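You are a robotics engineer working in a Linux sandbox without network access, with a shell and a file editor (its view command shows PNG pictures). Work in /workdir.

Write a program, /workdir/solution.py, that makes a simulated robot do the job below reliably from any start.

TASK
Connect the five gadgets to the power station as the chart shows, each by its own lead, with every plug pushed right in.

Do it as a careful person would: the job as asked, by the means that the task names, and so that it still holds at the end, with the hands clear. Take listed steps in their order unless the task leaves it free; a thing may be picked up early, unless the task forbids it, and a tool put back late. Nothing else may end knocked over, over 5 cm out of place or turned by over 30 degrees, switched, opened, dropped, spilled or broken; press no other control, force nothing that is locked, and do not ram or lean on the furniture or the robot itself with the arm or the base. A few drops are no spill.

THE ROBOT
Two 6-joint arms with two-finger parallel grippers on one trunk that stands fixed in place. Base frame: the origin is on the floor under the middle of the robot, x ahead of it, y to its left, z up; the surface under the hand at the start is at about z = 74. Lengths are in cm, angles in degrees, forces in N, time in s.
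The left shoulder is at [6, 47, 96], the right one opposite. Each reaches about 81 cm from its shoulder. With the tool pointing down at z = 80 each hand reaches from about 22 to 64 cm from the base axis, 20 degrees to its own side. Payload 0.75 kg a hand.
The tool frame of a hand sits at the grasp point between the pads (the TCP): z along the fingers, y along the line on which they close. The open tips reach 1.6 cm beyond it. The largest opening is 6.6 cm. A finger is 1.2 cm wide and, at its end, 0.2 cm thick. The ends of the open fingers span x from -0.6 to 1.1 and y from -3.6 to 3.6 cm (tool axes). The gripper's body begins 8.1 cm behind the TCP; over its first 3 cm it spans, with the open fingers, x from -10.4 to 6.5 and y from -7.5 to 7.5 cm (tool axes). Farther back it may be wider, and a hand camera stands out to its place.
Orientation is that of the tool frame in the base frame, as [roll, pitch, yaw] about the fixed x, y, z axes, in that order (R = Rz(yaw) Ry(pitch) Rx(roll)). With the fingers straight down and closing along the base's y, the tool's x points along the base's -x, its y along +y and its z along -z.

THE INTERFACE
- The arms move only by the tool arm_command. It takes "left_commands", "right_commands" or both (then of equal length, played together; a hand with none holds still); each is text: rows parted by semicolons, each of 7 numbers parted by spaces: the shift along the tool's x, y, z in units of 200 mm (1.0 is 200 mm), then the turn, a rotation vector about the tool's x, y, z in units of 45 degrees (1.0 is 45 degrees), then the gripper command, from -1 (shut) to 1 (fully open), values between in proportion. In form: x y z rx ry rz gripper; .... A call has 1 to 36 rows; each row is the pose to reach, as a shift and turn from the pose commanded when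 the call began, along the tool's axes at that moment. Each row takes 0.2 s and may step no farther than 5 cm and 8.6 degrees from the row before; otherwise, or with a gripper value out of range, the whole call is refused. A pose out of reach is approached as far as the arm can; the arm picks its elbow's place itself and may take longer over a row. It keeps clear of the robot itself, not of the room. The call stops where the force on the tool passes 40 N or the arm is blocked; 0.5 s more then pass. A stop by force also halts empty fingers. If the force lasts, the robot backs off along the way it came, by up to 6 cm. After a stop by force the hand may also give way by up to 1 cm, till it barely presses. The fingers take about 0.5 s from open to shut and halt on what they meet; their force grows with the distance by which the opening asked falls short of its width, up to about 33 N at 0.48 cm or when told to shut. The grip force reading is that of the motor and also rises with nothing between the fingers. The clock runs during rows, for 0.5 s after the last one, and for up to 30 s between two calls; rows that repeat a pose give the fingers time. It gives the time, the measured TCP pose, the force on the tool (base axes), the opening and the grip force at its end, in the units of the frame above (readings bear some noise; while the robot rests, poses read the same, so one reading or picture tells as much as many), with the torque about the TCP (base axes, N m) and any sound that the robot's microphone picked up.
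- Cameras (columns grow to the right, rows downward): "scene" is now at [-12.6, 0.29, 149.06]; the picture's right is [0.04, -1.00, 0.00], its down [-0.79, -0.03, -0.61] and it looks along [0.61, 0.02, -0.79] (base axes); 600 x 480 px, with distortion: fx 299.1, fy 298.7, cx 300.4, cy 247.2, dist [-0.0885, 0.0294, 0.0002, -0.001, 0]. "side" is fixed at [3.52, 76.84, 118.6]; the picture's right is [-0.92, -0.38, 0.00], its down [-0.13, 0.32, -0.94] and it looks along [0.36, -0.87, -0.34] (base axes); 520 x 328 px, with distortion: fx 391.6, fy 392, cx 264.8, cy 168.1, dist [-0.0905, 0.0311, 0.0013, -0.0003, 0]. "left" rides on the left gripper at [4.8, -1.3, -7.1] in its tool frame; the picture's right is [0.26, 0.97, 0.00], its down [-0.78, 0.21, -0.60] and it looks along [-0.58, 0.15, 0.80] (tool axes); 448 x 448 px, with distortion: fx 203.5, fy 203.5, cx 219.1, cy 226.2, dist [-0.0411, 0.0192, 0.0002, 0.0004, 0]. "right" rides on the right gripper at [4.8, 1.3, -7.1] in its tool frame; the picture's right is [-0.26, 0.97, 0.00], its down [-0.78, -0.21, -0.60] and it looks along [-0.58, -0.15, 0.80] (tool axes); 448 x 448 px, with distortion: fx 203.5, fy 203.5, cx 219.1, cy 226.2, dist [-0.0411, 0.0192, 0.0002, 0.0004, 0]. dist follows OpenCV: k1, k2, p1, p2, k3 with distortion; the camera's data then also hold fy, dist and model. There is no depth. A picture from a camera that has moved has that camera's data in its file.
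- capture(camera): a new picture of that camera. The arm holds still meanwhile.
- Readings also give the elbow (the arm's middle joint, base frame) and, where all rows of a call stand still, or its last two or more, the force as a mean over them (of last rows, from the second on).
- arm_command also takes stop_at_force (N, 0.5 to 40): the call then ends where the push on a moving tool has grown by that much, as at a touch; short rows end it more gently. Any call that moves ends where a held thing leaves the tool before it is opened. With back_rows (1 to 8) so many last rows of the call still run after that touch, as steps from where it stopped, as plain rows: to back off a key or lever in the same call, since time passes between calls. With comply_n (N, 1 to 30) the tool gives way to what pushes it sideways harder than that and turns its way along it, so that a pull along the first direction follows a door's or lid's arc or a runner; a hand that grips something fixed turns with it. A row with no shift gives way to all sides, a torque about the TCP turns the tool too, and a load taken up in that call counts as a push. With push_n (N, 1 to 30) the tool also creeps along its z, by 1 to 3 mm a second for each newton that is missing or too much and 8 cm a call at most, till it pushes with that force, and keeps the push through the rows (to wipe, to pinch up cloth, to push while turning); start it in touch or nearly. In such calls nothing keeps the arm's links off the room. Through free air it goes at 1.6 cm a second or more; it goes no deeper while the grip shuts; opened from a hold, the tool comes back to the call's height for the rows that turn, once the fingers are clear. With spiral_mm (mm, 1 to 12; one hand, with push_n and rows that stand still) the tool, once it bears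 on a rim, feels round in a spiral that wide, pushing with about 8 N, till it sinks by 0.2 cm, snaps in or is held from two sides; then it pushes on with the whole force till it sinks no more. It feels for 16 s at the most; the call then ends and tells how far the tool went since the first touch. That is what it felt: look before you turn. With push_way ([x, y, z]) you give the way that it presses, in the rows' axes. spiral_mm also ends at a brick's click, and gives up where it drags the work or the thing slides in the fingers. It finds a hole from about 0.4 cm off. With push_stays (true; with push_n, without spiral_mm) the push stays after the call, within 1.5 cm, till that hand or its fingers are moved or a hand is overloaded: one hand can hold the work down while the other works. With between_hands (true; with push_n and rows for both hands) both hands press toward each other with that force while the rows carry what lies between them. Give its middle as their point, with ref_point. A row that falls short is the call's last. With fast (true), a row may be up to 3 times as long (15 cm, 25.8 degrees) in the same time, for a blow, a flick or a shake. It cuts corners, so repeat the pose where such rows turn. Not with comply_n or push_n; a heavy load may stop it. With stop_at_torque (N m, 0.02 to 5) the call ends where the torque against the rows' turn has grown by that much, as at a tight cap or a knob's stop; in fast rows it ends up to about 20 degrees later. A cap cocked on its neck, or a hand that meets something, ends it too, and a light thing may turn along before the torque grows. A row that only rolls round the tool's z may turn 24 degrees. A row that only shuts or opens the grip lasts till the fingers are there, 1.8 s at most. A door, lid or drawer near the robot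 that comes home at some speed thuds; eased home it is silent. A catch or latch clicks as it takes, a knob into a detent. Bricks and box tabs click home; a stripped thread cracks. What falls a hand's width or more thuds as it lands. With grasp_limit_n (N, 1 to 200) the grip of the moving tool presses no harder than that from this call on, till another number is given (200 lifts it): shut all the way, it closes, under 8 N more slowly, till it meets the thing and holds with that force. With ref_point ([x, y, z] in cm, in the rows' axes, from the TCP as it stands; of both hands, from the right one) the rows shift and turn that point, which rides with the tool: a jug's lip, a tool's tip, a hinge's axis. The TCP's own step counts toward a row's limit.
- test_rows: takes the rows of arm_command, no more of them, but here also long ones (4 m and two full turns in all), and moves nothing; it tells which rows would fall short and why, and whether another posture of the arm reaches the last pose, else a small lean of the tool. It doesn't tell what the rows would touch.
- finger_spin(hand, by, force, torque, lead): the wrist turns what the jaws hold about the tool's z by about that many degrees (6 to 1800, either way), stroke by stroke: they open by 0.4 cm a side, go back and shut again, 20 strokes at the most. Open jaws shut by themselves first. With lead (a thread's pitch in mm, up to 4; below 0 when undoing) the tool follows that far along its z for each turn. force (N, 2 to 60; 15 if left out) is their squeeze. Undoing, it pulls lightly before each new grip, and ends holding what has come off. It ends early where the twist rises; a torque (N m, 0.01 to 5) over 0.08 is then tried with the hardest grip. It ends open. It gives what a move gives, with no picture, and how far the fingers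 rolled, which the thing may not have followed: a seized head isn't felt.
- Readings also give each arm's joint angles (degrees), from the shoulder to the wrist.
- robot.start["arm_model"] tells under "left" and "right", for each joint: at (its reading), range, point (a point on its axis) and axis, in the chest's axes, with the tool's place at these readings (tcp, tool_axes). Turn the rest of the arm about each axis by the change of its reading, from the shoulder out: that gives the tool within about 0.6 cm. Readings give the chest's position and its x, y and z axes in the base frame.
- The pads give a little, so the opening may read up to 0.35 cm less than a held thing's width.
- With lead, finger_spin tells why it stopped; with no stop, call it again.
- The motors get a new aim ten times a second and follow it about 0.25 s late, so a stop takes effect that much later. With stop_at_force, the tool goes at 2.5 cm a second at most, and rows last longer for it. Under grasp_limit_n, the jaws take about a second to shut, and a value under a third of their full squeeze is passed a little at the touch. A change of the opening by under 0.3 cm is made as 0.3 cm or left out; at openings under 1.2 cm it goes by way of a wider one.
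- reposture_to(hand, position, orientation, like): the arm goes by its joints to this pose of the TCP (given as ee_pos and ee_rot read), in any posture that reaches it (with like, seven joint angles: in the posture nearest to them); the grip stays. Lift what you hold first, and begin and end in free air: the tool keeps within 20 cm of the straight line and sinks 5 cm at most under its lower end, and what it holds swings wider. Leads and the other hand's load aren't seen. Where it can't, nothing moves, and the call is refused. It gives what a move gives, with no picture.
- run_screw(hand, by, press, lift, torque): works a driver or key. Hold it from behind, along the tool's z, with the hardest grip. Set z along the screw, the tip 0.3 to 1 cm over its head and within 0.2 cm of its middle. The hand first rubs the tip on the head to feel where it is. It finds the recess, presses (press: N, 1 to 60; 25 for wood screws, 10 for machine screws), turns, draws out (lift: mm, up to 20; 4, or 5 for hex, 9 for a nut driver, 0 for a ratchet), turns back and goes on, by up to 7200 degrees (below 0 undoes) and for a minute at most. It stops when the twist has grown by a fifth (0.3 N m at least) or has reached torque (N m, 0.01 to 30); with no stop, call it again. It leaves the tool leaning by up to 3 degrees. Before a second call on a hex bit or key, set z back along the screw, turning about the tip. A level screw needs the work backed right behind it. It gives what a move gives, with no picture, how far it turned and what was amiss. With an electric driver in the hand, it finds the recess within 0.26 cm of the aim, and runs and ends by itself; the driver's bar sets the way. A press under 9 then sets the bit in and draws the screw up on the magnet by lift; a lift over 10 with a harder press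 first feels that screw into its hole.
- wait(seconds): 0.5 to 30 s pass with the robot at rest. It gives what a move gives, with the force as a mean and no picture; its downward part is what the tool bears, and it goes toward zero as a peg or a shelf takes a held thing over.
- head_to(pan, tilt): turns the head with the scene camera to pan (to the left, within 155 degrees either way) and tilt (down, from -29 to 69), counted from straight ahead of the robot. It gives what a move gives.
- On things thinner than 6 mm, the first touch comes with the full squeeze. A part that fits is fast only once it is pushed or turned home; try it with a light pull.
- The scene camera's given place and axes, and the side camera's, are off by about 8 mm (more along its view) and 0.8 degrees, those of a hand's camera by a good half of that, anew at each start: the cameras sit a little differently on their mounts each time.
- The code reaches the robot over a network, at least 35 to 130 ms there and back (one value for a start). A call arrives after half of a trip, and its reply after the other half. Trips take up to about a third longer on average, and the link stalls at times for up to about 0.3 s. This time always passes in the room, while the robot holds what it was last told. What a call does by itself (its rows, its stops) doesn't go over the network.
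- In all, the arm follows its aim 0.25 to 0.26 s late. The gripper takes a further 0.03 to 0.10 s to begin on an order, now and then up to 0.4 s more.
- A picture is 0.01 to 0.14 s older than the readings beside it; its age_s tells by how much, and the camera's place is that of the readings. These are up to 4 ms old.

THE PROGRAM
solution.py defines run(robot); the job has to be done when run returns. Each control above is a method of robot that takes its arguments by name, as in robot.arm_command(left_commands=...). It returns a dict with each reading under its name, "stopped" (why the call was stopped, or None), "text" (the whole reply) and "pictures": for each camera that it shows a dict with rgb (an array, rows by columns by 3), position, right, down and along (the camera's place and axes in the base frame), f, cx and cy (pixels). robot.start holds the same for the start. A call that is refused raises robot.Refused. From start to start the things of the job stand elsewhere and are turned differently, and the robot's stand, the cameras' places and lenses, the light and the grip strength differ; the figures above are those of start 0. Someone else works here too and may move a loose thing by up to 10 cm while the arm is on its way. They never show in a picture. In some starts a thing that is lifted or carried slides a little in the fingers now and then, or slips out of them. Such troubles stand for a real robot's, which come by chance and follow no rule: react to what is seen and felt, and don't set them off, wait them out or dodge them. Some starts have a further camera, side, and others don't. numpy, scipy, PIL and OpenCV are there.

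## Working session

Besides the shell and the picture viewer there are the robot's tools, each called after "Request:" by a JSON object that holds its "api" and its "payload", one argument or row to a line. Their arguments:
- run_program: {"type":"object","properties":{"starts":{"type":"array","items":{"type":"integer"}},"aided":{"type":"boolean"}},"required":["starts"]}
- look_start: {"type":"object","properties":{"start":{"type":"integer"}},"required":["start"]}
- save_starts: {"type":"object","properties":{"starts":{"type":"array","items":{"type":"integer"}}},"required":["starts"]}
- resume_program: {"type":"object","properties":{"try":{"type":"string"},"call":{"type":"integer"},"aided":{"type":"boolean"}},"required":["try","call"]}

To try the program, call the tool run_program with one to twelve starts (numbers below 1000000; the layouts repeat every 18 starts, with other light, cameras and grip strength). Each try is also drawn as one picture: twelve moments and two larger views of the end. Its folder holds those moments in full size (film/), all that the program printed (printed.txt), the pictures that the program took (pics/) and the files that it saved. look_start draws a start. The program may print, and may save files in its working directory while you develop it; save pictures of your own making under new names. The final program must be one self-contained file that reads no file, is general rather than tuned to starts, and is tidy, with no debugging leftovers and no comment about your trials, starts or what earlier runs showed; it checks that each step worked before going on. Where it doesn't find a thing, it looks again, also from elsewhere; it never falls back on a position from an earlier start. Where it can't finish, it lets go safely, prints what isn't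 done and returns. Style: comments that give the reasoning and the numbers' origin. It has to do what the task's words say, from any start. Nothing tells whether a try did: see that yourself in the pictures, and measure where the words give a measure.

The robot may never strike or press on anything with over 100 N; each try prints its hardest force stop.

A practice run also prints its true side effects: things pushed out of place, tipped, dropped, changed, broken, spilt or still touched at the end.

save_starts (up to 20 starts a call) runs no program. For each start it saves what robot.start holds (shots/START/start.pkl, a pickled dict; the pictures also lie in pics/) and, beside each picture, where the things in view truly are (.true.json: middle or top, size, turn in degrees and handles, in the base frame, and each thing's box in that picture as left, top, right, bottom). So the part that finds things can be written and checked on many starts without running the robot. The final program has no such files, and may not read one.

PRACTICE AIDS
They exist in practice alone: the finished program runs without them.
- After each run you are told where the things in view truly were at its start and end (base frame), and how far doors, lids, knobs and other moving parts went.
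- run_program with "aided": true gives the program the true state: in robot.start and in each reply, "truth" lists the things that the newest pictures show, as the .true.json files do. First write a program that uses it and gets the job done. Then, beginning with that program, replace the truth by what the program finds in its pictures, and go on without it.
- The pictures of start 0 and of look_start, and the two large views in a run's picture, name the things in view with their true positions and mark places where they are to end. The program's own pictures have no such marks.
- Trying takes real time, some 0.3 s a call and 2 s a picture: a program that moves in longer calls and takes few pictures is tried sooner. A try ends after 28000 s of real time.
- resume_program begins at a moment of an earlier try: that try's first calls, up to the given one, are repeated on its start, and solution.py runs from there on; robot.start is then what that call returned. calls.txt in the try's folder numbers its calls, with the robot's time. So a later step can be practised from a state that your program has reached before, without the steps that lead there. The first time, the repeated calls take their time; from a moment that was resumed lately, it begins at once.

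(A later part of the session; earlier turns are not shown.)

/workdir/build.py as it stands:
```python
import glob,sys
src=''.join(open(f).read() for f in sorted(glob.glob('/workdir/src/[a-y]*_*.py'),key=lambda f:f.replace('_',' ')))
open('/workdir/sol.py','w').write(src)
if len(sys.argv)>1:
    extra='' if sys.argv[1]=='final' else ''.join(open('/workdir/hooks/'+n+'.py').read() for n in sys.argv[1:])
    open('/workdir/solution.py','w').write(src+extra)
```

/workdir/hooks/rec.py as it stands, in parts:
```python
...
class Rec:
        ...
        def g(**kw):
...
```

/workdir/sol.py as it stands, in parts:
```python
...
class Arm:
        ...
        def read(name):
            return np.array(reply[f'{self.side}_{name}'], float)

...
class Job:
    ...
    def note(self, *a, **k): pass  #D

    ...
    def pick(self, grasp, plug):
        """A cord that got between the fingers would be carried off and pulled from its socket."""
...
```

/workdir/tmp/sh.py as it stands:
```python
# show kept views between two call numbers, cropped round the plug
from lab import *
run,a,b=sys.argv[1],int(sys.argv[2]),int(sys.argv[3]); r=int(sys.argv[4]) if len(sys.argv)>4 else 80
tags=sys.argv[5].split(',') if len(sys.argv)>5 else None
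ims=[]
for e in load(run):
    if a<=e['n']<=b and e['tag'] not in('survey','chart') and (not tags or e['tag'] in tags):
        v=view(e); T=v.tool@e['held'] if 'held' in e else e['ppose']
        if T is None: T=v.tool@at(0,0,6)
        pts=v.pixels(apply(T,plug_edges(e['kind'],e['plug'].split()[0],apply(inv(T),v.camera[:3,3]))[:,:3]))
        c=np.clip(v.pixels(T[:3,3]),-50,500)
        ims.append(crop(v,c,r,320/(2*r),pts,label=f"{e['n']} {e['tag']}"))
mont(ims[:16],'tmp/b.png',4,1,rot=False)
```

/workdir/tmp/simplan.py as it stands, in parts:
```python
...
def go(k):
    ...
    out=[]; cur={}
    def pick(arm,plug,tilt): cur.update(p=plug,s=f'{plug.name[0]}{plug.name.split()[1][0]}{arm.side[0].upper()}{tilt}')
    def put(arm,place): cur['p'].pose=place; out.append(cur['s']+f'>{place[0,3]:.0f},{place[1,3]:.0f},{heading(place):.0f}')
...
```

```bash
cd /workdir; python3 - <<'E'
s=open('tmp/simplan.py').read()
s=s.replace("def pick(arm,plug,tilt): cur.update(p=plug,s=f'{plug.name[0]}{plug.name.split()[1][0]}{arm.side[0].upper()}{tilt}')","def pick(g,plug): cur.update(p=plug,s=f'{plug.name[0]}{plug.name.split()[1][0]}{g.arm.side[0].upper()}{g.tilt}'+'b'*g.backwards)")
open('tmp/simplan.py','w').write(s)
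E
python3 build.py rec main; time ./py tmp/simplan.py 0 1 12 5 6 7
cat > tmp/names.py <<'E'
# crude undefined-name / unused check
import ast,sys,builtins,re
src=open(sys.argv[1]).read(); t=ast.parse(src)
import symtable
top=symtable.symtable(src,'x','exec'); g={s.get_name() for s in top.get_symbols() if s.is_assigned() or s.is_imported() or s.is_namespace()}
used=set()
def walk(st):
    for s in st.get_symbols():
        if s.is_global() and s.is_referenced():
            used.add(s.get_name())
            if s.get_name() not in g and not hasattr(builtins,s.get_name()): print('undefined',s.get_name(),'in',st.get_name())
        if st.get_type()=='function' and s.is_local() and s.is_assigned() and not s.is_referenced() and s.get_name()!='_' and not any(s.get_name() in c.get_identifiers() for c in st.get_children()): print('unused local',s.get_name(),'in',st.get_name())
    for c in st.get_children(): walk(c)
walk(top)
print('unused globals',g-used-{s.get_name() for s in top.get_symbols() if s.is_referenced()})
attrs={n.attr for n in ast.walk(t) if isinstance(n,ast.Attribute) and isinstance(n.ctx,ast.Load)}
for c in ast.walk(t):
    if isinstance(c,ast.ClassDef):
        for f in c.body:
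            if isinstance(f,ast.FunctionDef) and f.name not in attrs and not f.name.startswith('__'): print('unused method',c.name,f.name)
st={n.attr for n in ast.walk(t) if isinstance(n,ast.Attribute) and isinstance(n.ctx,ast.Store)}
print('attrs never read',st-attrs)
meth={f.name for c in ast.walk(t) if isinstance(c,ast.ClassDef) for f in c.body if isinstance(f,ast.FunctionDef)}
print('self.* never set',{n.attr for n in ast.walk(t) if isinstance(n,ast.Attribute) and isinstance(n.value,ast.Name) and n.value.id in('self','arm','plug','grasp','view')}-st-meth)
print('long lines',[i+1 for i,l in enumerate(src.split('\n')) if len(l)>105 and 'note(' not in l])
E
python3 tmp/names.py sol.py
```

```text
0 [38. -2.] bsL15>-11,8,0 psR15>-14,-6,0 pwR15 rsR15 rwR15>-1,4,0 rwL15 bsL15>-15,1,0 bwL15 bsR15 ywL15 ysL15 wwR15 wsR15>-15,2,0 wsL15 psR15
1 [44.  4.] bsL15>-11,8,0 psL15>-14,-6,0 pwL37 rsR23 rwR15>-14,2,0 rwL15 bsL15>-15,-2,0 bwL15 bsR15 ywL15 ysL15 wwR15>-15,-14,-60 wwL24 wsR15>-15,-10,0 wsL15 psR15
12 [44. -7.] bsL15>-11,8,0 psR15>-14,-6,0 pwR15 rsR15 rwR15>-6,11,0 rwL23 bsR15>-15,1,0 bwL15>-12,7,0 bwR20 bsR15 ywL37 ysL15 wwR15 wsR15>-14,6,0 wsL16 psR15
5 [44. -6.] bsL15>-11,8,0 psR15>-14,-6,0 pwR15 rsR15 rwR15>-14,2,-15 rwL19 bsL15>-15,1,0 bwL15>-12,7,0 bwR26 bsR15 ywL31 ysL15 wwR15 wsR15>-15,4,0 wsL15 psR15
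6 [43.  3.] bsL15>-11,8,0 psL15>-14,-6,0 pwL37 rsR16 rwR15>-12,2,0 rwL15 bsL15>-15,-2,0 bwL15 bsR15 ywL15 ysL15 wwR15>-15,-14,-60 wwL23 wsR15>-15,-10,0 wsL15 psR15
unused local first in corner_arcs
unused local dy in edges
unused local side in plug_edges
unused local view in spot_plugs
unused local loop in outside
unused local cleared in lead_order
unused local paper in names
unused local z in names
unused local v in insert
unused local swung in carry
unused globals {'Job'}
unused method Job work
attrs never read {'force'}
self.* never set {'checkpoint'}
long lines [811, 1707]Traceback (most recent call last):
  File "/workdir/tmp/simplan.py", line 25, in <module>
    for k in sys.argv[1:]: go(int(k))
                           ~~^^^^^^^^
  File "/workdir/tmp/simplan.py", line 7, in go
    b=[x for x in t if x['name']=='charging board'][0]; job.board=pose(about(Z,(b['yaw']+180)%180-90),(*b['centre'][:2],74.9))
      ~~~~~~~~~~~~~~~~~~~~~~~~~~~~~~~~~~~~~~~~~~~~~^^^
IndexError: list index out of range

real	0m17.718s
user	0m15.698s
sys	0m1.577s
```

Request:
{"api": "run_program", "payload": {
  "starts": [1,7,6,15,8,9],
  "aided": true
}}

```text
start 1: the program ran to its end; ended at 2115 s after 1709 calls; force stops 12, the hardest at 40 N; side effects: none; picture: runs/027_start1/film.png
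truly, at the start (base frame, cm): red charging lead middle [33.8, -9.2, 75.1]; red wide plug middle [45.2, -6.4, 75.3], turned -90.0 degrees; red small plug middle [45.2, -12.2, 75.5], turned -90.0 degrees; yellow charging lead middle [34.0, 31.3, 75.1]; yellow wide plug middle [45.4, 34.1, 75.3], turned -90.0 degrees; yellow small plug middle [45.3, 28.3, 75.3], turned -90.0 degrees; black charging lead middle [33.9, 17.8, 75.1]; black wide plug middle [45.4, 20.6, 75.3], turned -90.0 degrees; black small plug middle [45.4, 14.8, 75.5], turned -90.0 degrees; white charging lead middle [33.7, -22.7, 75.1]; white wide plug middle [45.1, -19.9, 75.3], turned -90.0 degrees; white small plug middle [45.0, -25.7, 75.3], turned -90.0 degrees; purple charging lead middle [33.9, 4.3, 75.1]; purple wide plug middle [45.3, 7.1, 75.3], turned -90.0 degrees; purple small plug middle [45.1, 1.3, 75.3], turned -90.0 degrees; charging board middle [44.4, 4.2, 76.0], turned -90.0 degrees
truly, at the end (base frame, cm): red charging lead middle [44.1, 1.9, 76.2]; red wide plug middle [51.1, 14.8, 78.0], turned -89.0 degrees; red small plug middle [56.2, -8.7, 77.1], turned -93.0 degrees; yellow charging lead middle [46.6, 23.8, 76.4]; yellow wide plug middle [51.2, 11.3, 78.1], turned -97.0 degrees; yellow small plug middle [56.8, 34.5, 77.1], turned -87.0 degrees; black charging lead middle [44.4, -5.4, 76.2]; black wide plug middle [51.0, 7.6, 78.1], turned -101.0 degrees; black small plug middle [55.3, -18.3, 77.1], turned -91.0 degrees; white charging lead middle [46.7, 15.4, 77.4]; white wide plug middle [51.3, 3.5, 78.1], turned -92.0 degrees; white small plug middle [57.8, 24.1, 77.1], turned -90.0 degrees; purple charging lead middle [43.0, -13.8, 75.9]; purple wide plug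 middle [51.3, -0.4, 78.1], turned -89.0 degrees; purple small plug middle [52.0, -27.9, 77.1], turned -90.0 degrees; travel speaker middle [61.0, 34.6, 78.6], turned -89.0 degrees
[419] result black small plug missed
[637] result white wide plug missed
[671] result white wide plug missed
[711] result white wide plug missed
[747] result white wide plug missed
[781] result white wide plug missed
Setback: the white wide plug did not go into its socket.
[845] result white wide plug missed
[880] result white wide plug missed
[919] result white wide plug missed
[953] result white wide plug missed
[977] result white wide plug missed
Setback: the white wide plug did not go into its socket.
[1041] result white wide plug missed
[1072] result white wide plug missed
[1209] result white small plug missed
[1244] result white small plug missed
[1278] result white small plug missed
[1311] result white small plug missed
[1345] result white small plug missed
Setback: the white small plug did not go into its socket.
Setback: the black wide plug is not to be seen.
Setback: the black wide plug is not to be seen.
Setback: the black wide plug is not to be seen.
Setback: the black wide plug is not to be seen.
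Setback: the black wide plug is not to be seen.
Setback: the black wide plug is not to be seen.
Setback: the black wide plug is not to be seen.
Setback: the black wide plug is not to be seen.
ps~ bs~ pw rs rw~ rw bs~ bw bs yw ys ww~ ww ww ww ws~ ws ws ps
real 2140 sim 2114.8 calls 1709 home 9

start 7: the program ran to its end; ended at 1578 s after 1206 calls; force stops 1, the hardest at 40 N; side effects: none; picture: runs/027_start7/film.png
truly, at the start (base frame, cm): red charging lead middle [27.9, -9.9, 75.1]; red wide plug middle [39.3, -7.0, 75.3], turned -90.0 degrees; red small plug middle [39.3, -12.8, 75.5], turned -90.0 degrees; yellow charging lead middle [28.2, 30.6, 75.1]; yellow wide plug middle [39.6, 33.5, 75.3], turned -90.0 degrees; yellow small plug middle [39.4, 27.7, 75.3], turned -90.0 degrees; black charging lead middle [28.1, 17.1, 75.1]; black wide plug middle [39.5, 20.0, 75.3], turned -90.0 degrees; black small plug middle [39.5, 14.2, 75.5], turned -90.0 degrees; white charging lead middle [27.8, -23.4, 75.1]; white wide plug middle [39.2, -20.5, 75.3], turned -90.0 degrees; white small plug middle [39.1, -26.3, 75.3], turned -90.0 degrees; purple charging lead middle [28.0, 3.6, 75.1]; purple wide plug middle [39.4, 6.5, 75.3], turned -90.0 degrees; purple small plug middle [39.2, 0.7, 75.3], turned -90.0 degrees; power station middle [51.9, 6.5, 79.1], turned -90.0 degrees
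truly, at the end (base frame, cm): red charging lead middle [38.3, 1.8, 75.9]; red wide plug middle [45.2, 14.4, 78.0], turned -96.0 degrees; red small plug middle [50.2, -9.3, 77.1], turned -93.0 degrees; yellow charging lead middle [40.8, 22.9, 76.3]; yellow wide plug middle [45.4, 10.5, 78.1], turned -92.0 degrees; yellow small plug middle [50.9, 33.8, 77.1], turned -86.0 degrees; black charging lead middle [38.2, -6.8, 76.1]; black wide plug middle [45.4, 6.6, 78.1], turned -89.0 degrees; black small plug middle [49.6, -18.8, 77.1], turned -93.0 degrees; white charging lead middle [40.6, 14.3, 77.0]; white wide plug middle [45.3, 2.9, 78.1], turned -93.0 degrees; white small plug middle [51.9, 23.4, 77.1], turned -90.0 degrees; purple charging lead middle [36.9, -14.8, 76.1]; purple wide plug middle [45.3, -1.0, 78.1], turned -90.0 degrees; purple small plug middle [46.0, -28.5, 77.0], turned -90.0 degrees; travel speaker middle [55.1, 34.0, 78.6], turned -90.0 degrees
[390] result black small plug missed
[595] result white wide plug missed
[632] result white wide plug missed
[661] result white wide plug missed
[698] result white wide plug missed
[732] result white wide plug missed
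Setback: the white wide plug did not go into its socket.
[800] result white wide plug missed
[837] result white wide plug missed
[877] result white wide plug missed
[913] result white wide plug missed
[1037] drag purple small plug 0.5
Setback: a cord lay against the purple small plug.
ps~ pw~ rs rw bs~ bw bs yw ys ww ww ws~ ws ps~ ps~ pw ps
real 1686 sim 1577.9 calls 1206 home 10

start 6: the program ran to its end; ended at 2838 s after 1905 calls; force stops 4, the hardest at 40 N; side effects: none; picture: runs/027_start6/film.png
truly, at the start (base frame, cm): red charging lead middle [32.4, -10.1, 75.1]; red wide plug middle [43.9, -7.3, 75.3], turned -91.0 degrees; red small plug middle [43.9, -13.1, 75.5], turned -91.0 degrees; yellow charging lead middle [32.9, 30.4, 75.1]; yellow wide plug middle [44.3, 33.2, 75.3], turned -91.0 degrees; yellow small plug middle [44.1, 27.4, 75.3], turned -91.0 degrees; black charging lead middle [32.7, 16.9, 75.1]; black wide plug middle [44.2, 19.7, 75.3], turned -91.0 degrees; black small plug middle [44.1, 13.9, 75.5], turned -91.0 degrees; white charging lead middle [32.3, -23.6, 75.1]; white wide plug middle [43.8, -20.8, 75.3], turned -91.0 degrees; white small plug middle [43.6, -26.6, 75.3], turned -91.0 degrees; purple charging lead middle [32.6, 3.4, 75.1]; purple wide plug middle [44.0, 6.2, 75.3], turned -91.0 degrees; purple small plug middle [43.8, 0.4, 75.3], turned -91.0 degrees; charging board middle [43.1, 3.3, 76.0], turned -91.0 degrees
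truly, at the end (base frame, cm): red charging lead middle [42.8, 1.5, 76.0]; red wide plug middle [49.6, 14.2, 77.8], turned -98.0 degrees; red small plug middle [54.6, -9.8, 77.1], turned -92.0 degrees; yellow charging lead middle [44.4, 25.0, 75.8]; yellow wide plug middle [46.8, 14.5, 76.1], turned -46.0 degrees; yellow small plug middle [55.6, 33.6, 77.1], turned -90.0 degrees; black charging lead middle [43.1, -6.5, 76.4]; black wide plug middle [49.7, 6.7, 78.1], turned -103.0 degrees; black small plug middle [54.1, -19.3, 77.1], turned -92.0 degrees; white charging lead middle [18.7, -10.0, 72.2]; white wide plug middle [28.6, -11.0, 75.4], turned -124.0 degrees; white small plug middle [27.8, -16.4, 75.4], turned -127.0 degrees; purple charging lead middle [41.5, -14.9, 76.0]; purple wide plug middle [49.8, -1.3, 78.1], turned -89.0 degrees; purple small plug middle [50.5, -29.0, 77.1], turned -90.0 degrees; battery pack middle [56.9, -29.0, 76.9], turned -90.0 degrees
[413] result black small plug stuck
[418] result black small plug stuck
Setback: the black small plug did not go into its socket.
Setback: the left hand met something on the board.
Setback: the left hand met something on the board.
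  [681] heard: pop
Setback: the left hand met something on the board.
  [739] heard: pop
Setback: the fingers closed to 1.83 cm on the black wide plug.
Setback: the red wide plug is not to be seen.
Setback: the red wide plug is not to be seen.
Setback: the red wide plug is not to be seen.
Setback: the red wide plug is not to be seen.
Setback: the red wide plug is not to be seen.
Setback: the red wide plug is not to be seen.
Setback: the red wide plug is not to be seen.
Setback: the red wide plug is not to be seen.
Setback: the yellow wide plug is not to be seen.
Setback: the yellow wide plug is not to be seen.
Setback: the yellow wide plug is not to be seen.
Setback: the yellow wide plug is not to be seen.
Setback: the yellow wide plug is not to be seen.
Setback: the yellow wide plug is not to be seen.
Setback: the yellow wide plug is not to be seen.
Setback: the yellow wide plug is not to be seen.
Setback: the black wide plug slid in the fingers.
Setback: the left hand met something on the board.
  [1369] heard: pop
Setback: the left hand met something on the board.
Setback: the left hand met something on the board.
  [1493] heard: pop
Setback: the left hand met something on the board.
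Setback: the left hand met something on the board.
Setback: the left hand met something on the board.
Setback: the left arm met something.
Setback: the left arm met something.
Setback: the left arm met something.
Setback: the left arm met something.
Setback: the left arm met something.
Setback: the left arm met something.
Setback: the left arm met something.
ps~ bs~ pw rs rw~ rw bs~ bw bs bs yw ys ww~ ww ww ww bw bw bw ww ww bw ww ww bw ww ws~ ps~ ps ws ws ws ws ws ws ws ws
real 2255 sim 2837.6 calls 1905 home 6

start 15: the program ran to its end; ended at 1479 s after 1098 calls; force stops 3, the hardest at 40 N; side effects: none; picture: runs/027_start15/film.png
truly, at the start (base frame, cm): red charging lead middle [32.2, -20.5, 75.1]; red wide plug middle [43.6, -17.6, 75.3], turned -90.0 degrees; red small plug middle [43.6, -23.4, 75.5], turned -90.0 degrees; yellow charging lead middle [32.2, 20.0, 75.1]; yellow wide plug middle [43.6, 22.9, 75.3], turned -90.0 degrees; yellow small plug middle [43.5, 17.1, 75.3], turned -90.0 degrees; black charging lead middle [32.2, 6.5, 75.1]; black wide plug middle [43.6, 9.4, 75.3], turned -90.0 degrees; black small plug middle [43.6, 3.6, 75.5], turned -90.0 degrees; white charging lead middle [32.2, -34.0, 75.1]; white wide plug middle [43.6, -31.1, 75.3], turned -90.0 degrees; white small plug middle [43.5, -36.9, 75.3], turned -90.0 degrees; purple charging lead middle [32.2, -7.0, 75.1]; purple wide plug middle [43.6, -4.1, 75.3], turned -90.0 degrees; purple small plug middle [43.5, -9.9, 75.3], turned -90.0 degrees; charging board middle [42.7, -7.0, 76.0], turned -90.0 degrees
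truly, at the end (base frame, cm): red charging lead middle [42.8, -8.8, 76.3]; red wide plug middle [49.3, 3.9, 78.1], turned -101.0 degrees; red small plug middle [54.6, -20.0, 77.1], turned -91.0 degrees; yellow charging lead middle [45.0, 12.4, 76.4]; yellow wide plug middle [49.6, -0.1, 78.1], turned -92.0 degrees; yellow small plug middle [54.9, 23.4, 77.1], turned -89.0 degrees; black charging lead middle [42.4, -17.6, 76.3]; black wide plug middle [49.5, -4.1, 78.1], turned -86.0 degrees; black small plug middle [53.9, -29.5, 77.1], turned -92.0 degrees; white charging lead middle [35.5, 3.5, 76.1]; white wide plug middle [49.6, -7.8, 78.1], turned -91.0 degrees; white small plug middle [27.1, 4.5, 75.6], turned -163.0 degrees; purple charging lead middle [41.2, -25.3, 75.9]; purple wide plug middle [49.5, -11.8, 78.0], turned -85.0 degrees; purple small plug middle [50.5, -39.0, 77.1], turned -90.0 degrees; battery pack middle [56.9, -39.0, 76.9], turned -90.0 degrees
Setback: the fingers closed to 1.39 cm on the white small plug.
[719] result white small plug stuck
[724] result white small plug stuck
Setback: the white small plug did not go into its socket.
Setback: the fingers closed to 1.39 cm on the white small plug.
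Setback: the fingers closed to 1.39 cm on the white small plug.
Setback: the fingers closed to 1.39 cm on the white small plug.
Setback: the fingers closed to 1.39 cm on the white small plug.
Setback: the fingers closed to 1.42 cm on the white small plug.
Setback: the fingers closed to 1.42 cm on the white small plug.
[968] result purple small plug missed
[1005] result purple small plug missed
[1037] result purple small plug missed
bs~ ps~ pw rs rw~ rw bs~ bs~ bw bs yw ys ww ws~ ws ws ws ws ws ws ws ws ps~ ps
real 1398 sim 1479.4 calls 1098 home 9

start 8: the program ran to its end; ended at 1168 s after 855 calls; force stops 1, the hardest at 40 N; side effects: none; picture: runs/027_start8/film.png
truly, at the start (base frame, cm): red charging lead middle [28.2, -14.5, 75.1]; red wide plug middle [39.6, -11.7, 75.3], turned -90.0 degrees; red small plug middle [39.6, -17.5, 75.5], turned -91.0 degrees; yellow charging lead middle [28.5, 26.0, 75.1]; yellow wide plug middle [40.0, 28.8, 75.3], turned -90.0 degrees; yellow small plug middle [39.8, 23.0, 75.3], turned -91.0 degrees; black charging lead middle [28.4, 12.5, 75.1]; black wide plug middle [39.8, 15.3, 75.3], turned -90.0 degrees; black small plug middle [39.8, 9.5, 75.5], turned -91.0 degrees; white charging lead middle [28.1, -28.0, 75.1]; white wide plug middle [39.5, -25.2, 75.3], turned -90.0 degrees; white small plug middle [39.3, -31.0, 75.3], turned -91.0 degrees; purple charging lead middle [28.3, -1.0, 75.1]; purple wide plug middle [39.7, 1.8, 75.3], turned -90.0 degrees; purple small plug middle [39.5, -4.0, 75.3], turned -91.0 degrees; charging board middle [38.8, -1.1, 76.0], turned -91.0 degrees
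truly, at the end (base frame, cm): red charging lead middle [38.5, -3.0, 75.9]; red wide plug middle [45.6, 9.6, 78.0], turned -91.0 degrees; red small plug middle [50.5, -14.1, 77.1], turned -92.0 degrees; yellow charging lead middle [41.2, 18.5, 76.4]; yellow wide plug middle [45.7, 5.9, 78.1], turned -94.0 degrees; yellow small plug middle [51.3, 29.3, 77.1], turned -90.0 degrees; black charging lead middle [38.4, -11.5, 76.1]; black wide plug middle [45.6, 1.9, 78.1], turned -87.0 degrees; black small plug middle [49.8, -23.6, 77.1], turned -92.0 degrees; white charging lead middle [40.5, 9.7, 77.5]; white wide plug middle [45.6, -1.8, 78.1], turned -91.0 degrees; white small plug middle [52.2, 18.8, 77.1], turned -90.0 degrees; purple charging lead middle [37.2, -19.4, 76.2]; purple wide plug middle [45.6, -5.7, 78.1], turned -90.0 degrees; purple small plug middle [46.2, -33.1, 77.1], turned -91.0 degrees; battery pack middle [52.7, -33.2, 76.9], turned -91.0 degrees
[335] result black wide plug missed
[370] result black wide plug missed
[619] result white wide plug missed
bs~ ps~ pw~ rs rw~ rw bs~ bw bs yw ys ww ws~ ws pw ps
real 1159 sim 1167.5 calls 855 home 10

start 9: the program ran to its end; ended at 1209 s after 957 calls; force stops 8, the hardest at 40 N; side effects: none; picture: runs/027_start9/film.png
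truly, at the start (base frame, cm): red charging lead middle [28.8, -19.1, 75.1]; red wide plug middle [40.2, -16.2, 75.3], turned -90.0 degrees; red small plug middle [40.2, -22.0, 75.5], turned -90.0 degrees; yellow charging lead middle [29.0, 21.4, 75.1]; yellow wide plug middle [40.4, 24.3, 75.3], turned -90.0 degrees; yellow small plug middle [40.2, 18.5, 75.3], turned -90.0 degrees; black charging lead middle [28.9, 7.9, 75.1]; black wide plug middle [40.3, 10.8, 75.3], turned -90.0 degrees; black small plug middle [40.3, 5.0, 75.5], turned -90.0 degrees; white charging lead middle [28.7, -32.6, 75.1]; white wide plug middle [40.2, -29.7, 75.3], turned -90.0 degrees; white small plug middle [40.0, -35.5, 75.3], turned -90.0 degrees; purple charging lead middle [28.9, -5.6, 75.1]; purple wide plug middle [40.3, -2.7, 75.3], turned -90.0 degrees; purple small plug middle [40.1, -8.5, 75.3], turned -90.0 degrees; charging board middle [39.4, -5.6, 76.0], turned -90.0 degrees
truly, at the end (base frame, cm): red charging lead middle [39.6, -7.5, 75.9]; red wide plug middle [46.7, 5.0, 78.0], turned -91.0 degrees; red small plug middle [51.5, -18.6, 77.1], turned -92.0 degrees; yellow charging lead middle [42.5, 13.9, 76.4]; yellow wide plug middle [46.8, 1.3, 78.1], turned -92.0 degrees; yellow small plug middle [52.6, 24.8, 77.1], turned -89.0 degrees; black charging lead middle [39.5, -15.9, 76.1]; black wide plug middle [46.8, -2.6, 78.1], turned -91.0 degrees; black small plug middle [50.7, -28.0, 77.1], turned -93.0 degrees; white charging lead middle [42.1, 5.2, 77.2]; white wide plug middle [46.7, -6.3, 78.1], turned -92.0 degrees; white small plug middle [53.5, 14.3, 77.1], turned -91.0 degrees; purple charging lead middle [38.2, -23.9, 76.1]; purple wide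 plug middle [46.6, -10.2, 78.1], turned -90.0 degrees; purple small plug middle [47.0, -37.5, 77.1], turned -91.0 degrees; battery pack middle [53.4, -37.6, 76.9], turned -91.0 degrees
[180] result red small plug missed
[672] result white small plug missed
[705] result white small plug missed
[739] result white small plug missed
[772] result white small plug missed
[825] board moved [ 0.75  0.18  0.    0.    0.   -0.01]
bs~ ps~ pw~ rs rw~ rw bs~ bw~ bw bs yw ys ww ws~ ws pw ps
real 1246 sim 1208.7 calls 957 home 10
```

```bash
cd /workdir; awk -F'[][]' '$2>=555 && $2<=700' runs/027_start7/log.txt | grep -v 'housing \|board ' | cut -c1-200 | head -90
```

```text
[557] grip 0.19 0.05 0.05 1.68 1.59
[559] held 21 28 34 1.63 [ 0.14 -0.02 -0.   -0.02  0.08 -0.36] err [ 0.21 -0.1   0.12] 4.1
[562] nudge [ 0.11  0.13  0.09  0.09 -0.13  0.05]
[563] socket 34 36 [ 0.23  0.02 -0.18  0.06  0.02  0.59] [0.07 0.02 0.02]
[563] held 13 20 37 3.16 [ 0.   -0.01  0.   -0.01 -0.04 -0.45] err [ 0.22 -0.05 -0.14] 0.1
[564] nudge [-0.01 -0.09  0.05 -0.16  0.11 -0.27]
[565] socket 25 32 [ 0.25  0.   -0.18  0.07  0.19  0.66] [0.06 0.02 0.03]
[565] held 20 24 29 2.94 [ 0.01 -0.01  0.   -0.   -0.02 -0.47] err [ 0.15 -0.04 -0.21] -0.2
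[566] nudge [-0.03 -0.15  0.08 -0.32 -0.03 -0.29]
[567] socket 26 34 [ 0.24  0.02 -0.19  0.15  0.39  0.63] [0.05 0.02 0.03]
[567] held 20 20 29 1.92 [ 0.   -0.01  0.   -0.   -0.03 -0.38] err [ 0.16 -0.08 -0.16] -0.1
[568] nudge [ 0.05 -0.02  0.05  0.04 -0.09  0.05]
[569] nudge [-0.06  0.01 -0.08  0.04 -0.1   0.06]
[570] nudge [ 0.03 -0.05 -0.02  0.04 -0.1   0.06]
[571] nudge [-0.01 -0.02  0.11 -0.05 -0.11  0.02]
[572] nudge [-0.08 -0.12  0.07 -0.05  0.08  0.02]
[573] nudge [ 0.03  0.59  1.84  1.4  -0.62  0.21]
[574] nudge [ 0.14  0.17  0.78  0.86 -0.45 -0.14]
[575] nudge [-0.04 -0.26 -0.33 -0.42  0.19  0.12]
[576] nudge [ 0.04 -0.13 -0.28 -0.14  0.01  0.16]
[577] nudge [-0.   -0.   -0.01 -0.05 -0.   -0.2 ]
[578] nudge [ 0.13  0.18  0.05  0.04 -0.11 -0.25]
[579] nudge [-0.05 -0.32 -1.01 -0.78  0.57  0.04]
[580] nudge [-0.15 -0.14 -1.11 -0.77  0.36  0.05]
[581] nudge [-0.04 -0.14 -0.64 -0.41  0.27  0.14]
[582] nudge [-0.15  0.33  0.88  0.4  -0.28  0.22]
[583] nudge [ 0.23  0.24  0.75  0.94 -0.34 -0.  ]
[584] nudge [ 0.16 -0.06  0.59  0.32 -0.28 -0.31]
[585] nudge [ 0.02  0.04  0.46  0.31 -0.28 -0.01]
[586] nudge [-0.07 -0.11 -0.14 -0.14 -0.   -0.04]
[587] nudge [-0.08 -0.11 -0.18 -0.14 -0.   -0.04]
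[588] nudge [ 0.07 -0.04 -0.26 -0.07  0.3   0.  ]
[589] nudge [ 0.1   0.12 -0.3  -0.07  0.3   0.2 ]
[590] nudge [-0.21 -0.45 -1.4  -1.14  0.64  0.07]
[591] nudge [-0.05 -0.4  -1.31 -1.13  0.54  0.07]
[592] aim white wide plug 0 -0.06 [ 8.19 -0.78  2.95] 1.59 err [ 0.26  0.01 -0.19] -1.6
[593] push 0 [-0.11  0.31  1.03] [-0.86  0.34 -0.09]
[595] result white wide plug missed err [ 0.24  0.03 -0.2 ] -0.4
[599] nudge [ 0.31  0.17  0.78  0.6  -0.57 -0.28]
[600] nudge [ 0.12 -0.02  0.1   0.03  0.   -0.35]
[601] nudge [-0.03 -0.19 -0.27 -0.24  0.2   0.01]
[602] nudge [-0.21  0.01 -0.14 -0.24  0.29  0.11]
[603] nudge [-0.19  0.05 -0.11 -0.15  0.2   0.15]
[604] nudge [-0.07  0.02 -0.08 -0.4  -0.2   0.33]
[605] nudge [ 0.25  0.07 -0.12  0.05 -0.2  -0.04]
[606] nudge [-0.03 -0.14 -0.82 -0.5   0.17 -0.11]
[607] nudge [-0.01 -0.2  -1.07 -0.69  0.45 -0.1 ]
[608] nudge [-0.03 -0.26 -0.62 -0.51  0.36 -0.11]
[609] nudge [-0.3   0.22  0.59  0.4  -0.17  0.53]
[610] nudge [ 0.06  0.26  0.88  0.94 -0.35 -0.2 ]
[611] nudge [ 0.23  0.17  0.85  0.86 -0.55 -0.14]
[612] nudge [ 0.03 -0.15 -0.08 -0.42  0.19  0.01]
[613] nudge [ 0.03 -0.12 -0.09 -0.42  0.19  0.02]
[614] nudge [ 0.05  0.01 -0.13  0.03  0.11  0.15]
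[615] nudge [-0.02 -0.08 -0.69 -0.14  0.09 -0.03]
[616] nudge [-0.06 -0.15 -0.93 -0.5   0.27  0.09]
[617] nudge [-0.21 -0.25 -0.97 -1.04  0.33 -0.18]
[618] nudge [ 0.07 -0.09 -0.36 -0.41  0.06 -0.06]
[619] nudge [-0.34  0.3   0.63  0.49 -0.28 -0.02]
[620] nudge [0.12 0.05 0.6  0.74 0.05 0.01]
[621] nudge [ 0.33  0.18  0.85  0.85 -0.34  0.05]
[622] nudge [ 0.24  0.07  0.42  0.32 -0.37 -0.01]
[623] nudge [-0.1   0.13  0.1  -0.05 -0.19  0.21]
[624] nudge [-0.1   0.11  0.06 -0.14 -0.2   0.16]
[625] nudge [-0.01 -0.23 -0.45 -0.42  0.27 -0.27]
[626] nudge [ 0.11 -0.19 -0.51 -0.43  0.47 -0.38]
[627] nudge [-0.18 -0.21 -1.11 -0.96  0.45  0.16]
[628] nudge [-0.03 -0.21 -1.14 -0.96  0.65  0.15]
[629] aim white wide plug 0 0.08 [ 8.19 -0.78  2.95] 1.59 err [ 0.22  0.03 -0.23] -1.7
[630] push 0 [-0.08  0.36  1.06] [-0.59  0.27  0.16]
[632] result white wide plug missed err [ 0.14 -0.02 -0.25] -0.3
[636] nudge [ 0.27  0.2   0.36  0.66 -0.05  0.06]
[637] nudge [ 0.01 -0.06  0.01 -0.06  0.11  0.1 ]
[638] nudge [-0.11 -0.22 -0.45 -0.6   0.38  0.13]
[639] nudge [-0.1  -0.1  -0.47 -0.6   0.26 -0.07]
[640] nudge [-0.14 -0.48 -1.31 -1.13  0.43 -0.13]
[641] nudge [-0.03 -0.34 -1.28 -1.04  0.33 -0.08]
[642] nudge [-0.37  0.11 -0.05  0.11  0.31  0.08]
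[643] nudge [ 0.06  0.1   0.25  0.13 -0.08  0.19]
[644] nudge [ 0.12  0.11  0.32  0.14 -0.39 -0.01]
[645] nudge [ 0.11  0.12  0.27  0.41 -0.38 -0.17]
[646] nudge [ 0.08  0.05  0.19  0.39  0.02 -0.18]
[647] nudge [ 0.1  -0.01  0.12  0.21  0.02 -0.06]
[648] nudge [-0.05 -0.37 -0.59 -0.6   0.37 -0.07]
[649] nudge [-0.03 -0.1  -0.39 -0.51  0.28  0.18]
[650] nudge [-0.01  0.02 -0.09 -0.33  0.18  0.17]
[651] nudge [ 0.   -0.08  0.01 -0.05  0.07 -0.28]
[652] aim white wide plug 0 -0.2 [ 8.19 -0.78  2.95] 1.59 err [ 0.18 -0.03 -0.25] -0.1
[653] push 0 [-0.06  0.13  0.02] [ 0.04 -0.02 -0.23]
[654] push 2 [-0.05  0.13  0.02] [-0.05 -0.03 -0.27]
```

```bash
cd /workdir; ./py tmp/sh.py 027_start7 560 735 70
```

```text
(no output)
```

View /workdir/tmp/b.png

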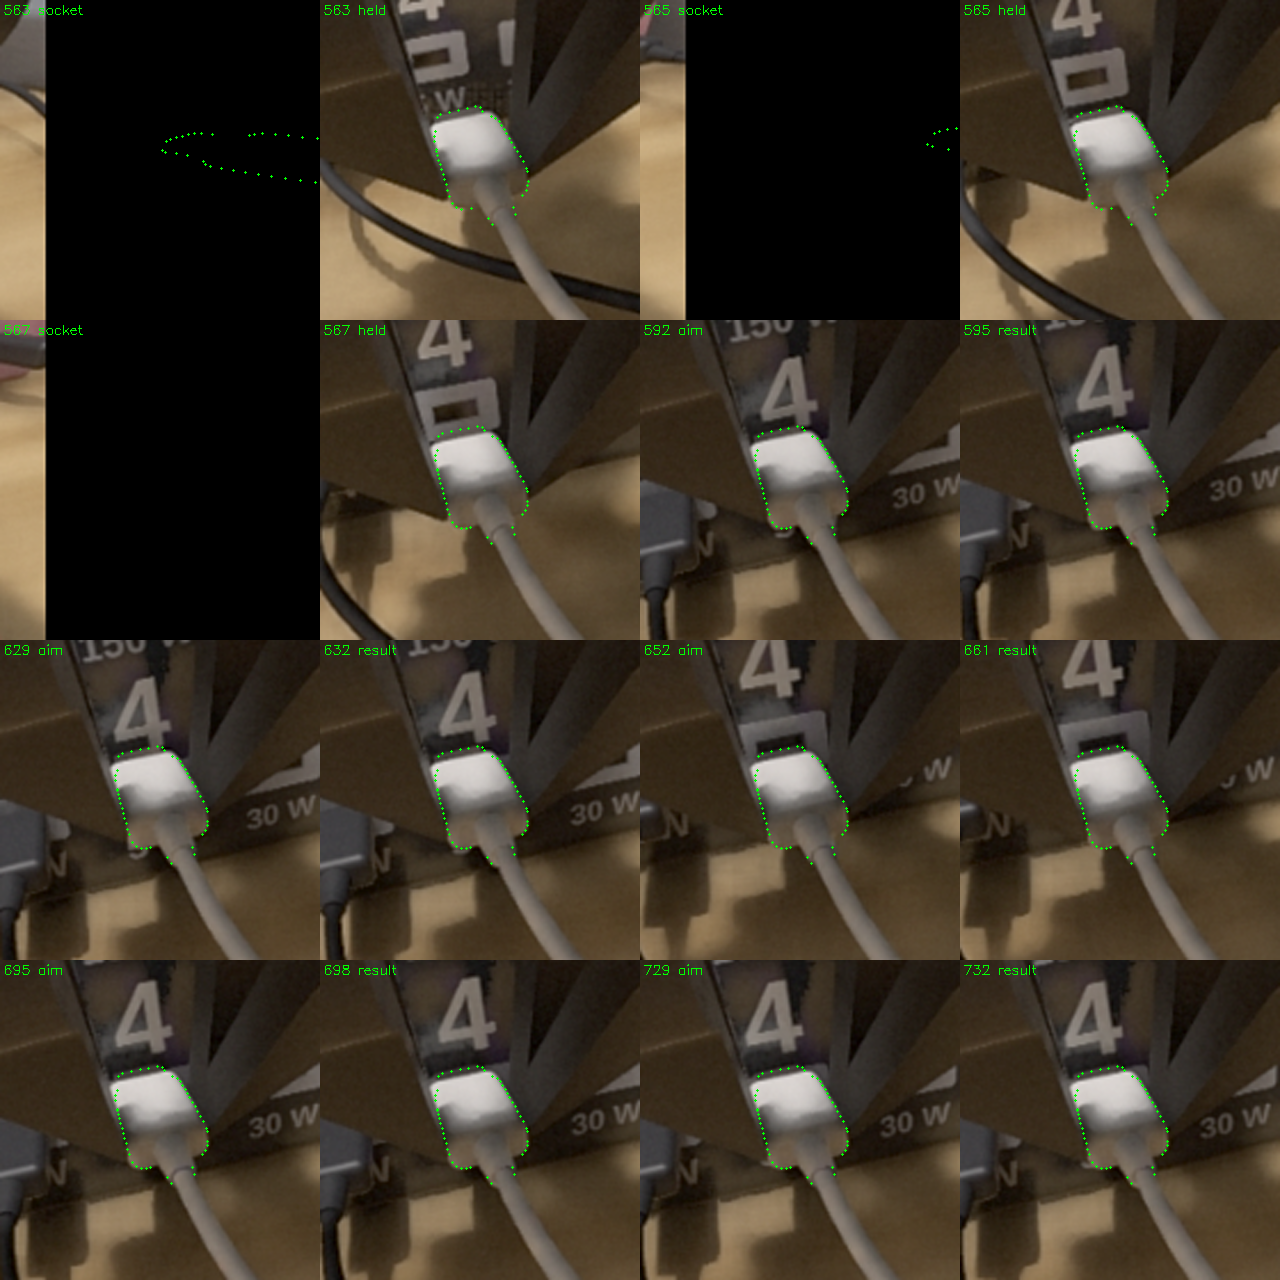

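```bash
cd /workdir; diff tmp/src_024/d_arm.py src/d_arm.py; grep -n "def line_up" -A16 tmp/src_024/j_insert.py; cat tmp/pushes.py
```

```text
56,66d55
<     def jacobian(self, angles):
<         """The tool's step for one degree of each joint."""
<         T, axes, points = self.chain(angles)
<         return np.radians(np.c_[np.cross(axes, T[:3, 3] - points), axes].T)
< 
<     def turns(self, A, B, angles=None):
<         """The joints' turns that take the tool from pose A to a pose B near it."""
<         scale = np.array([1, 1, 1, 20, 20, 20])
<         J = self.jacobian(self.angles if angles is None else angles) * scale[:, None]
<         return np.linalg.solve(J.T @ J + 1e-4 * np.eye(6), J.T @ (step_to(A, B) * scale))
< 
68c57
<         angles = self.angles.copy()
---
>         angles, scale = self.angles.copy(), np.array([1, 1, 1, 20, 20, 20])
70c59,61
<             change = self.turns(self.chain(angles)[0], target, angles)
---
>             T, axes, points = self.chain(angles)
>             J = np.radians(np.c_[np.cross(axes, T[:3, 3] - points), axes] * scale).T
>             change = np.linalg.solve(J.T @ J + 1e-4 * np.eye(6), J.T @ (step_to(T, target) * scale))
125c116
<         return np.where((spare < 0) | (twist > 150), np.inf, cost)
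---
>         return np.where((spare < 0) | (twist > 150) | (np.abs(yaw) > 3), np.inf, cost)
59:    def line_up(self, arm, socket):
60-        """Brings the plug's tip to the socket's mouth, always moving forward, so that no joint
61-        has slack to take up when the push begins."""
62-        for _ in range(3):
63-            arm.reach(self.facing(arm, socket, 1.2), 0.12)
64-            for short in (0.9, 0.65, 0.4, 0.15):
65-                # Steps that go only part of the way sideways average out the motors' scatter.
66-                arm.nudge(self.facing(arm, socket, short), np.array([1, .7, .7, .7, .7, .7]))
67-            if np.all(np.abs(step_to(arm.tool(), self.facing(arm, socket, 0))[1:3]) < 0.1):
68-                break
69-
70-    def push(self, arm, socket):
71-        """Feeds the nose in gently, then presses it home. Returns how far it got."""
72-        plug, snaps, way = arm.plug, self.snaps, socket[:3, 0]
73-
74-        def tip():
75-            return apply(inv(socket) @ arm.tool() @ arm.held, plug.tip)
import re,sys,glob
for pat in sys.argv[1:]:
  for f in sorted(glob.glob(f'/workdir/runs/{pat}/log.txt')):
    print(f.split('/')[-2]); cur=[]; side=''
    for l in open(f):
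        w=l.replace('[',' ').replace(']',' ').split()
        if len(w)<2: continue
        if w[1]=='direct': side=w[5][0]+w[6]
        if w[1]=='aim': cur=[]; aim=f'{w[2][:2]}{w[3][0]} {side:4s} dz{w[5]:5s} p{w[6][0]}'
        if w[1]=='push': cur.append((int(w[2]),*map(float,w[3:9])))
        if w[1]=='result':
            g=[c for c in cur if c[0]<=8]; h=[c for c in cur if c[0]>8]
            print(f'{w[0]:>4s}',aim,w[5][:4],'|',' '.join(f'{c[0]}:{c[1]:.2f}' for c in g[1:][-3:]),f'({g[-1][2]:+.2f},{g[-1][3]:+.2f}) |',' '.join(f'{c[0]}:{c[1]:.2f}' for c in h),f'({cur[-1][2]:+.2f},{cur[-1][3]:+.2f})')
```

```bash
cd /workdir; python3 - <<'E'
import glob,re,numpy as np
np.set_printoptions(precision=2,suppress=True,linewidth=170)
for pat in('024','027'):
  for f in sorted(glob.glob(f'runs/{pat}_*/log.txt')):
    n=0;out=[];last=None;who=''
    for l in open(f):
        w=l.split()
        if w[1]=='direct': who=w[5][0]+w[6]
        if w[1]=='nudge': n+=1; last=np.array(re.findall(r'-?\d+\.\d*',l),float)
        elif w[1]=='aim': out.append(f'{w[2][0]}{w[3][0]}{who}:{n}'); n=0
        elif w[1]=='result' and w[5]!='home': out[-1]+='X'
        elif w[1] in('held',): n=0
    print(f[5:16],*out)
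E
```

```text
024_start0/ rsr15:8 rwl15:8 bwl15:5 bsr15:8 ywl15:5 ysl15:14 wwr15:8 wsl15:5 pwr15:8 psr15:5
024_start1/ pwl37:8 rsr22:5 rwl15:5 bwl16:8 ywl15:5 ysl15:6 wwl19:8 wsl16:5 psr15:5
024_start12 pwr15:8 rsr15:6 rwl23:5 bwr17:16 bsr15:5 ysl15:5 ywl37:8 wwr15:8 wsl17:5 psr15:5
024_start5/ pwr15:8 rsr15:16 rwl22:8 bwr27:16 bsr15:16 ywl33:24 ysl15:16 wwr15:5 wsl18:8 psr15:8
024_start6/ pwl36:8X rsr18:8 rwl15:8 bwl15:8 bsr15:14 ywl15:8XX ywl15:8 ysl15:8 wwl21:24 psr15:5
024_start7/ pwl26:24 rsr15:5 rwl15:24 bwl15:24 ywl15:24 ysl15:8 wwr27:16 wsl15:8 bsr15:8 psr15:14
027_start1/ pwl37:6 rsr22:5 rwl15:5 bwl15:8 bsr15:22X bsr15:26 ywl15:5 ysl15:5 wwl31:5X wwl31:27X wwl31:27X wwl31:29X wwl31:27X wwl32:7X wwl32:28X wwl32:26X wwl32:27X wwl32:10X wwl31:8X wwl31:24X wwl31:28 wsl15:29X wsl15:28X wsl15:27X wsl15:26X wsl15:27X wsl17:5 psr15:5
027_start15 pwr15:5 rsr15:22 rwl28:5 bwr22:10 bsr15:10 ywl31:5 ysl15:5 wwr15:10 wsl15:5XX psr15:22X psr15:30X psr15:25X psr15:21
027_start6/ pwl36:5 rsr17:5 rwl15:5 bwl15:5 bsr15:25XX bsr15:5 ywl15:5 ysl15:6 bwl15:25 bwl15:6 bwl15:5 psr15:10
027_start7/ rsr15:5 rwl23:5 bwl15:5 bsr15:27X bsr15:27 ywl15:5 ysl15:5 wwr27:24X wwr27:30X wwr27:16X wwr27:30X wwr27:27X wwr28:8X wwr28:30X wwr28:26X wwr28:29X wwr28:26 wsl32:5 pwr15:6 psr15:5
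027_start8/ rsr15:5 rwl15:5 bwl15:25X bwl15:28X bwl15:28 bsr15:5 ywl15:5 ysl15:5 wwr15:8X wwr15:10 wsl15:5 pwr15:5 psr15:5
027_start9/ rsr15:27X rsr15:10 rwl15:5 bwr15:5 bsr15:5 ywl17:10 ysl15:5 wwr15:5 wsl15:22X wsl15:26X wsl15:27X wsl15:26X wsl15:24 pwr15:5 psr15:6
```

```bash
cd /workdir; ls runs/024_start7 runs/025* runs/026* | head -50; ls tmp/src_024; grep -n "def nudge" -B8 -A22 tmp/src_024/d_arm.py; ls -lat tmp | head -30
```

```text
runs/024_start7:
calls.txt
ck.pkl
film
film.png
log.txt
pics
printed.txt
solution.py
views.pkl

runs/025_start0:
calls.txt
film
film.png
fric.pkl
log.txt
pics
printed.txt
solution.py

runs/025_start5:
calls.txt
film
film.png
fric.pkl
log.txt
pics
printed.txt
solution.py

runs/025_start6:
calls.txt
film
film.png
fric.pkl
log.txt
pics
printed.txt
solution.py

runs/026_start5:
calls.txt
film
film.png
fric.pkl
log.txt
pics
printed.txt
solution.py
a_geom.py
b_things.py
c_view.py
d_arm.py
e_plugs.py
f2_chart.py
f_plug.py
g_job.py
h_find.py
i_grip.py
j_insert.py
k_plan.py
161-    def stepped(self, command, step):
162-        """A command with a step added that is given in the board's axes."""
163-        R = self.job.board[:3, :3]
164-        return moved(command, np.r_[R @ step[:3], R @ step[3:]])
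165-
166-    def shift(self, step, **how):
167-        return self.send([self.stepped(self.command, step)], **how)
168-
169:    def nudge(self, target, gain=1.0, **how):
170-        """Moves on by what is still missing, which takes out sag and friction."""
171-        if not self.shift(step_to(self.tool(), target) * gain, **how):
172-            raise Setback(f'the {self.side} arm met something')
173-        self.job.note('nudge', step_to(self.tool(), target) * (1, 1, 1, 57, 57, 57))
174-
175-    def reach(self, target, within=0.15):
176-        for _ in range(6):
177-            self.nudge(target)
178-            if norm(step_to(self.tool(), target)[:3]) < within:
179-                break
180-
181-    def toe_height(self):
182-        return apply(self.tool(), TOES)[:, 2].min()
183-
184-    def set_opening(self, opening, **options):
185-        self.send([], opening, rest=3, **options)
186-
187-    def touch_down(self):
188-        """Presses the fingertips on the board with 9 N. Returns the height that this reads as."""
189-        down = by(0, 0, -max(self.toe_height(), 0.3)) + self.give(FINGERTIP, -9 * Z)
190-        if not self.shift(down, pace=0.4, rest=3):
191-            raise Setback(f'the {self.side} hand met something on the board')
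total 13252
-rw-r--r--  1 agent agent 1646545 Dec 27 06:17 b.png
-rw-r--r--  1 agent agent    1778 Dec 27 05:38 names.py
drwxr-xr-x  6 agent agent    4096 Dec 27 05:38 .
-rw-r--r--  1 agent agent    1685 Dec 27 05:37 simplan.py
drwxr-xr-x  2 agent agent    4096 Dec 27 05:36 src_024
-rw-r--r--  1 agent agent    1118 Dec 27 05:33 sw.py
-rw-r--r--  1 agent agent     781 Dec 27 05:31 cn.py
-rw-r--r--  1 agent agent     621 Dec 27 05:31 ss.py
-rw-r--r--  1 agent agent 1785046 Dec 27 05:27 a.png
-rw-r--r--  1 agent agent     405 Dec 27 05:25 t.py
drwxr-xr-x  2 agent agent    4096 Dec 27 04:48 src_022
-rw-r--r--  1 agent agent    1606 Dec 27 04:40 evs.py
-rw-r--r--  1 agent agent     784 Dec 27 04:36 pushes.py
-rw-r--r--  1 agent agent 1511191 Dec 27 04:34 c.png
drwxr-xr-x 10 agent agent    4096 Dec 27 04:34 ..
-rw-r--r--  1 agent agent     744 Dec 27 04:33 sh.py
-rw-r--r--  1 agent agent     101 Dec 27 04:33 tp.py
-rw-r--r--  1 agent agent     695 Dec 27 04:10 cm2.py
-rw-r--r--  1 agent agent     393 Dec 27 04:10 cordmap.py
drwxr-xr-x  2 agent agent    4096 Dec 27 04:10 src_019
-rw-r--r--  1 agent agent    1168 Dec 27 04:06 pitch.py
-rw-r--r--  1 agent agent     798 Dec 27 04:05 card2.py
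-rw-r--r--  1 agent agent     608 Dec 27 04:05 card.py
-rw-r--r--  1 agent agent     359 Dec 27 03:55 mkres.py
-rw-r--r--  1 agent agent     623 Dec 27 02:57 errs.py
-rw-r--r--  1 agent agent    1314 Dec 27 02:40 d1.py
drwxr-xr-x  2 agent agent    4096 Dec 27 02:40 src_016
-rw-r--r--  1 agent agent     761 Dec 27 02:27 mkpx.py
-rw-r--r--  1 agent agent     945 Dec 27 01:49 d3.py
```

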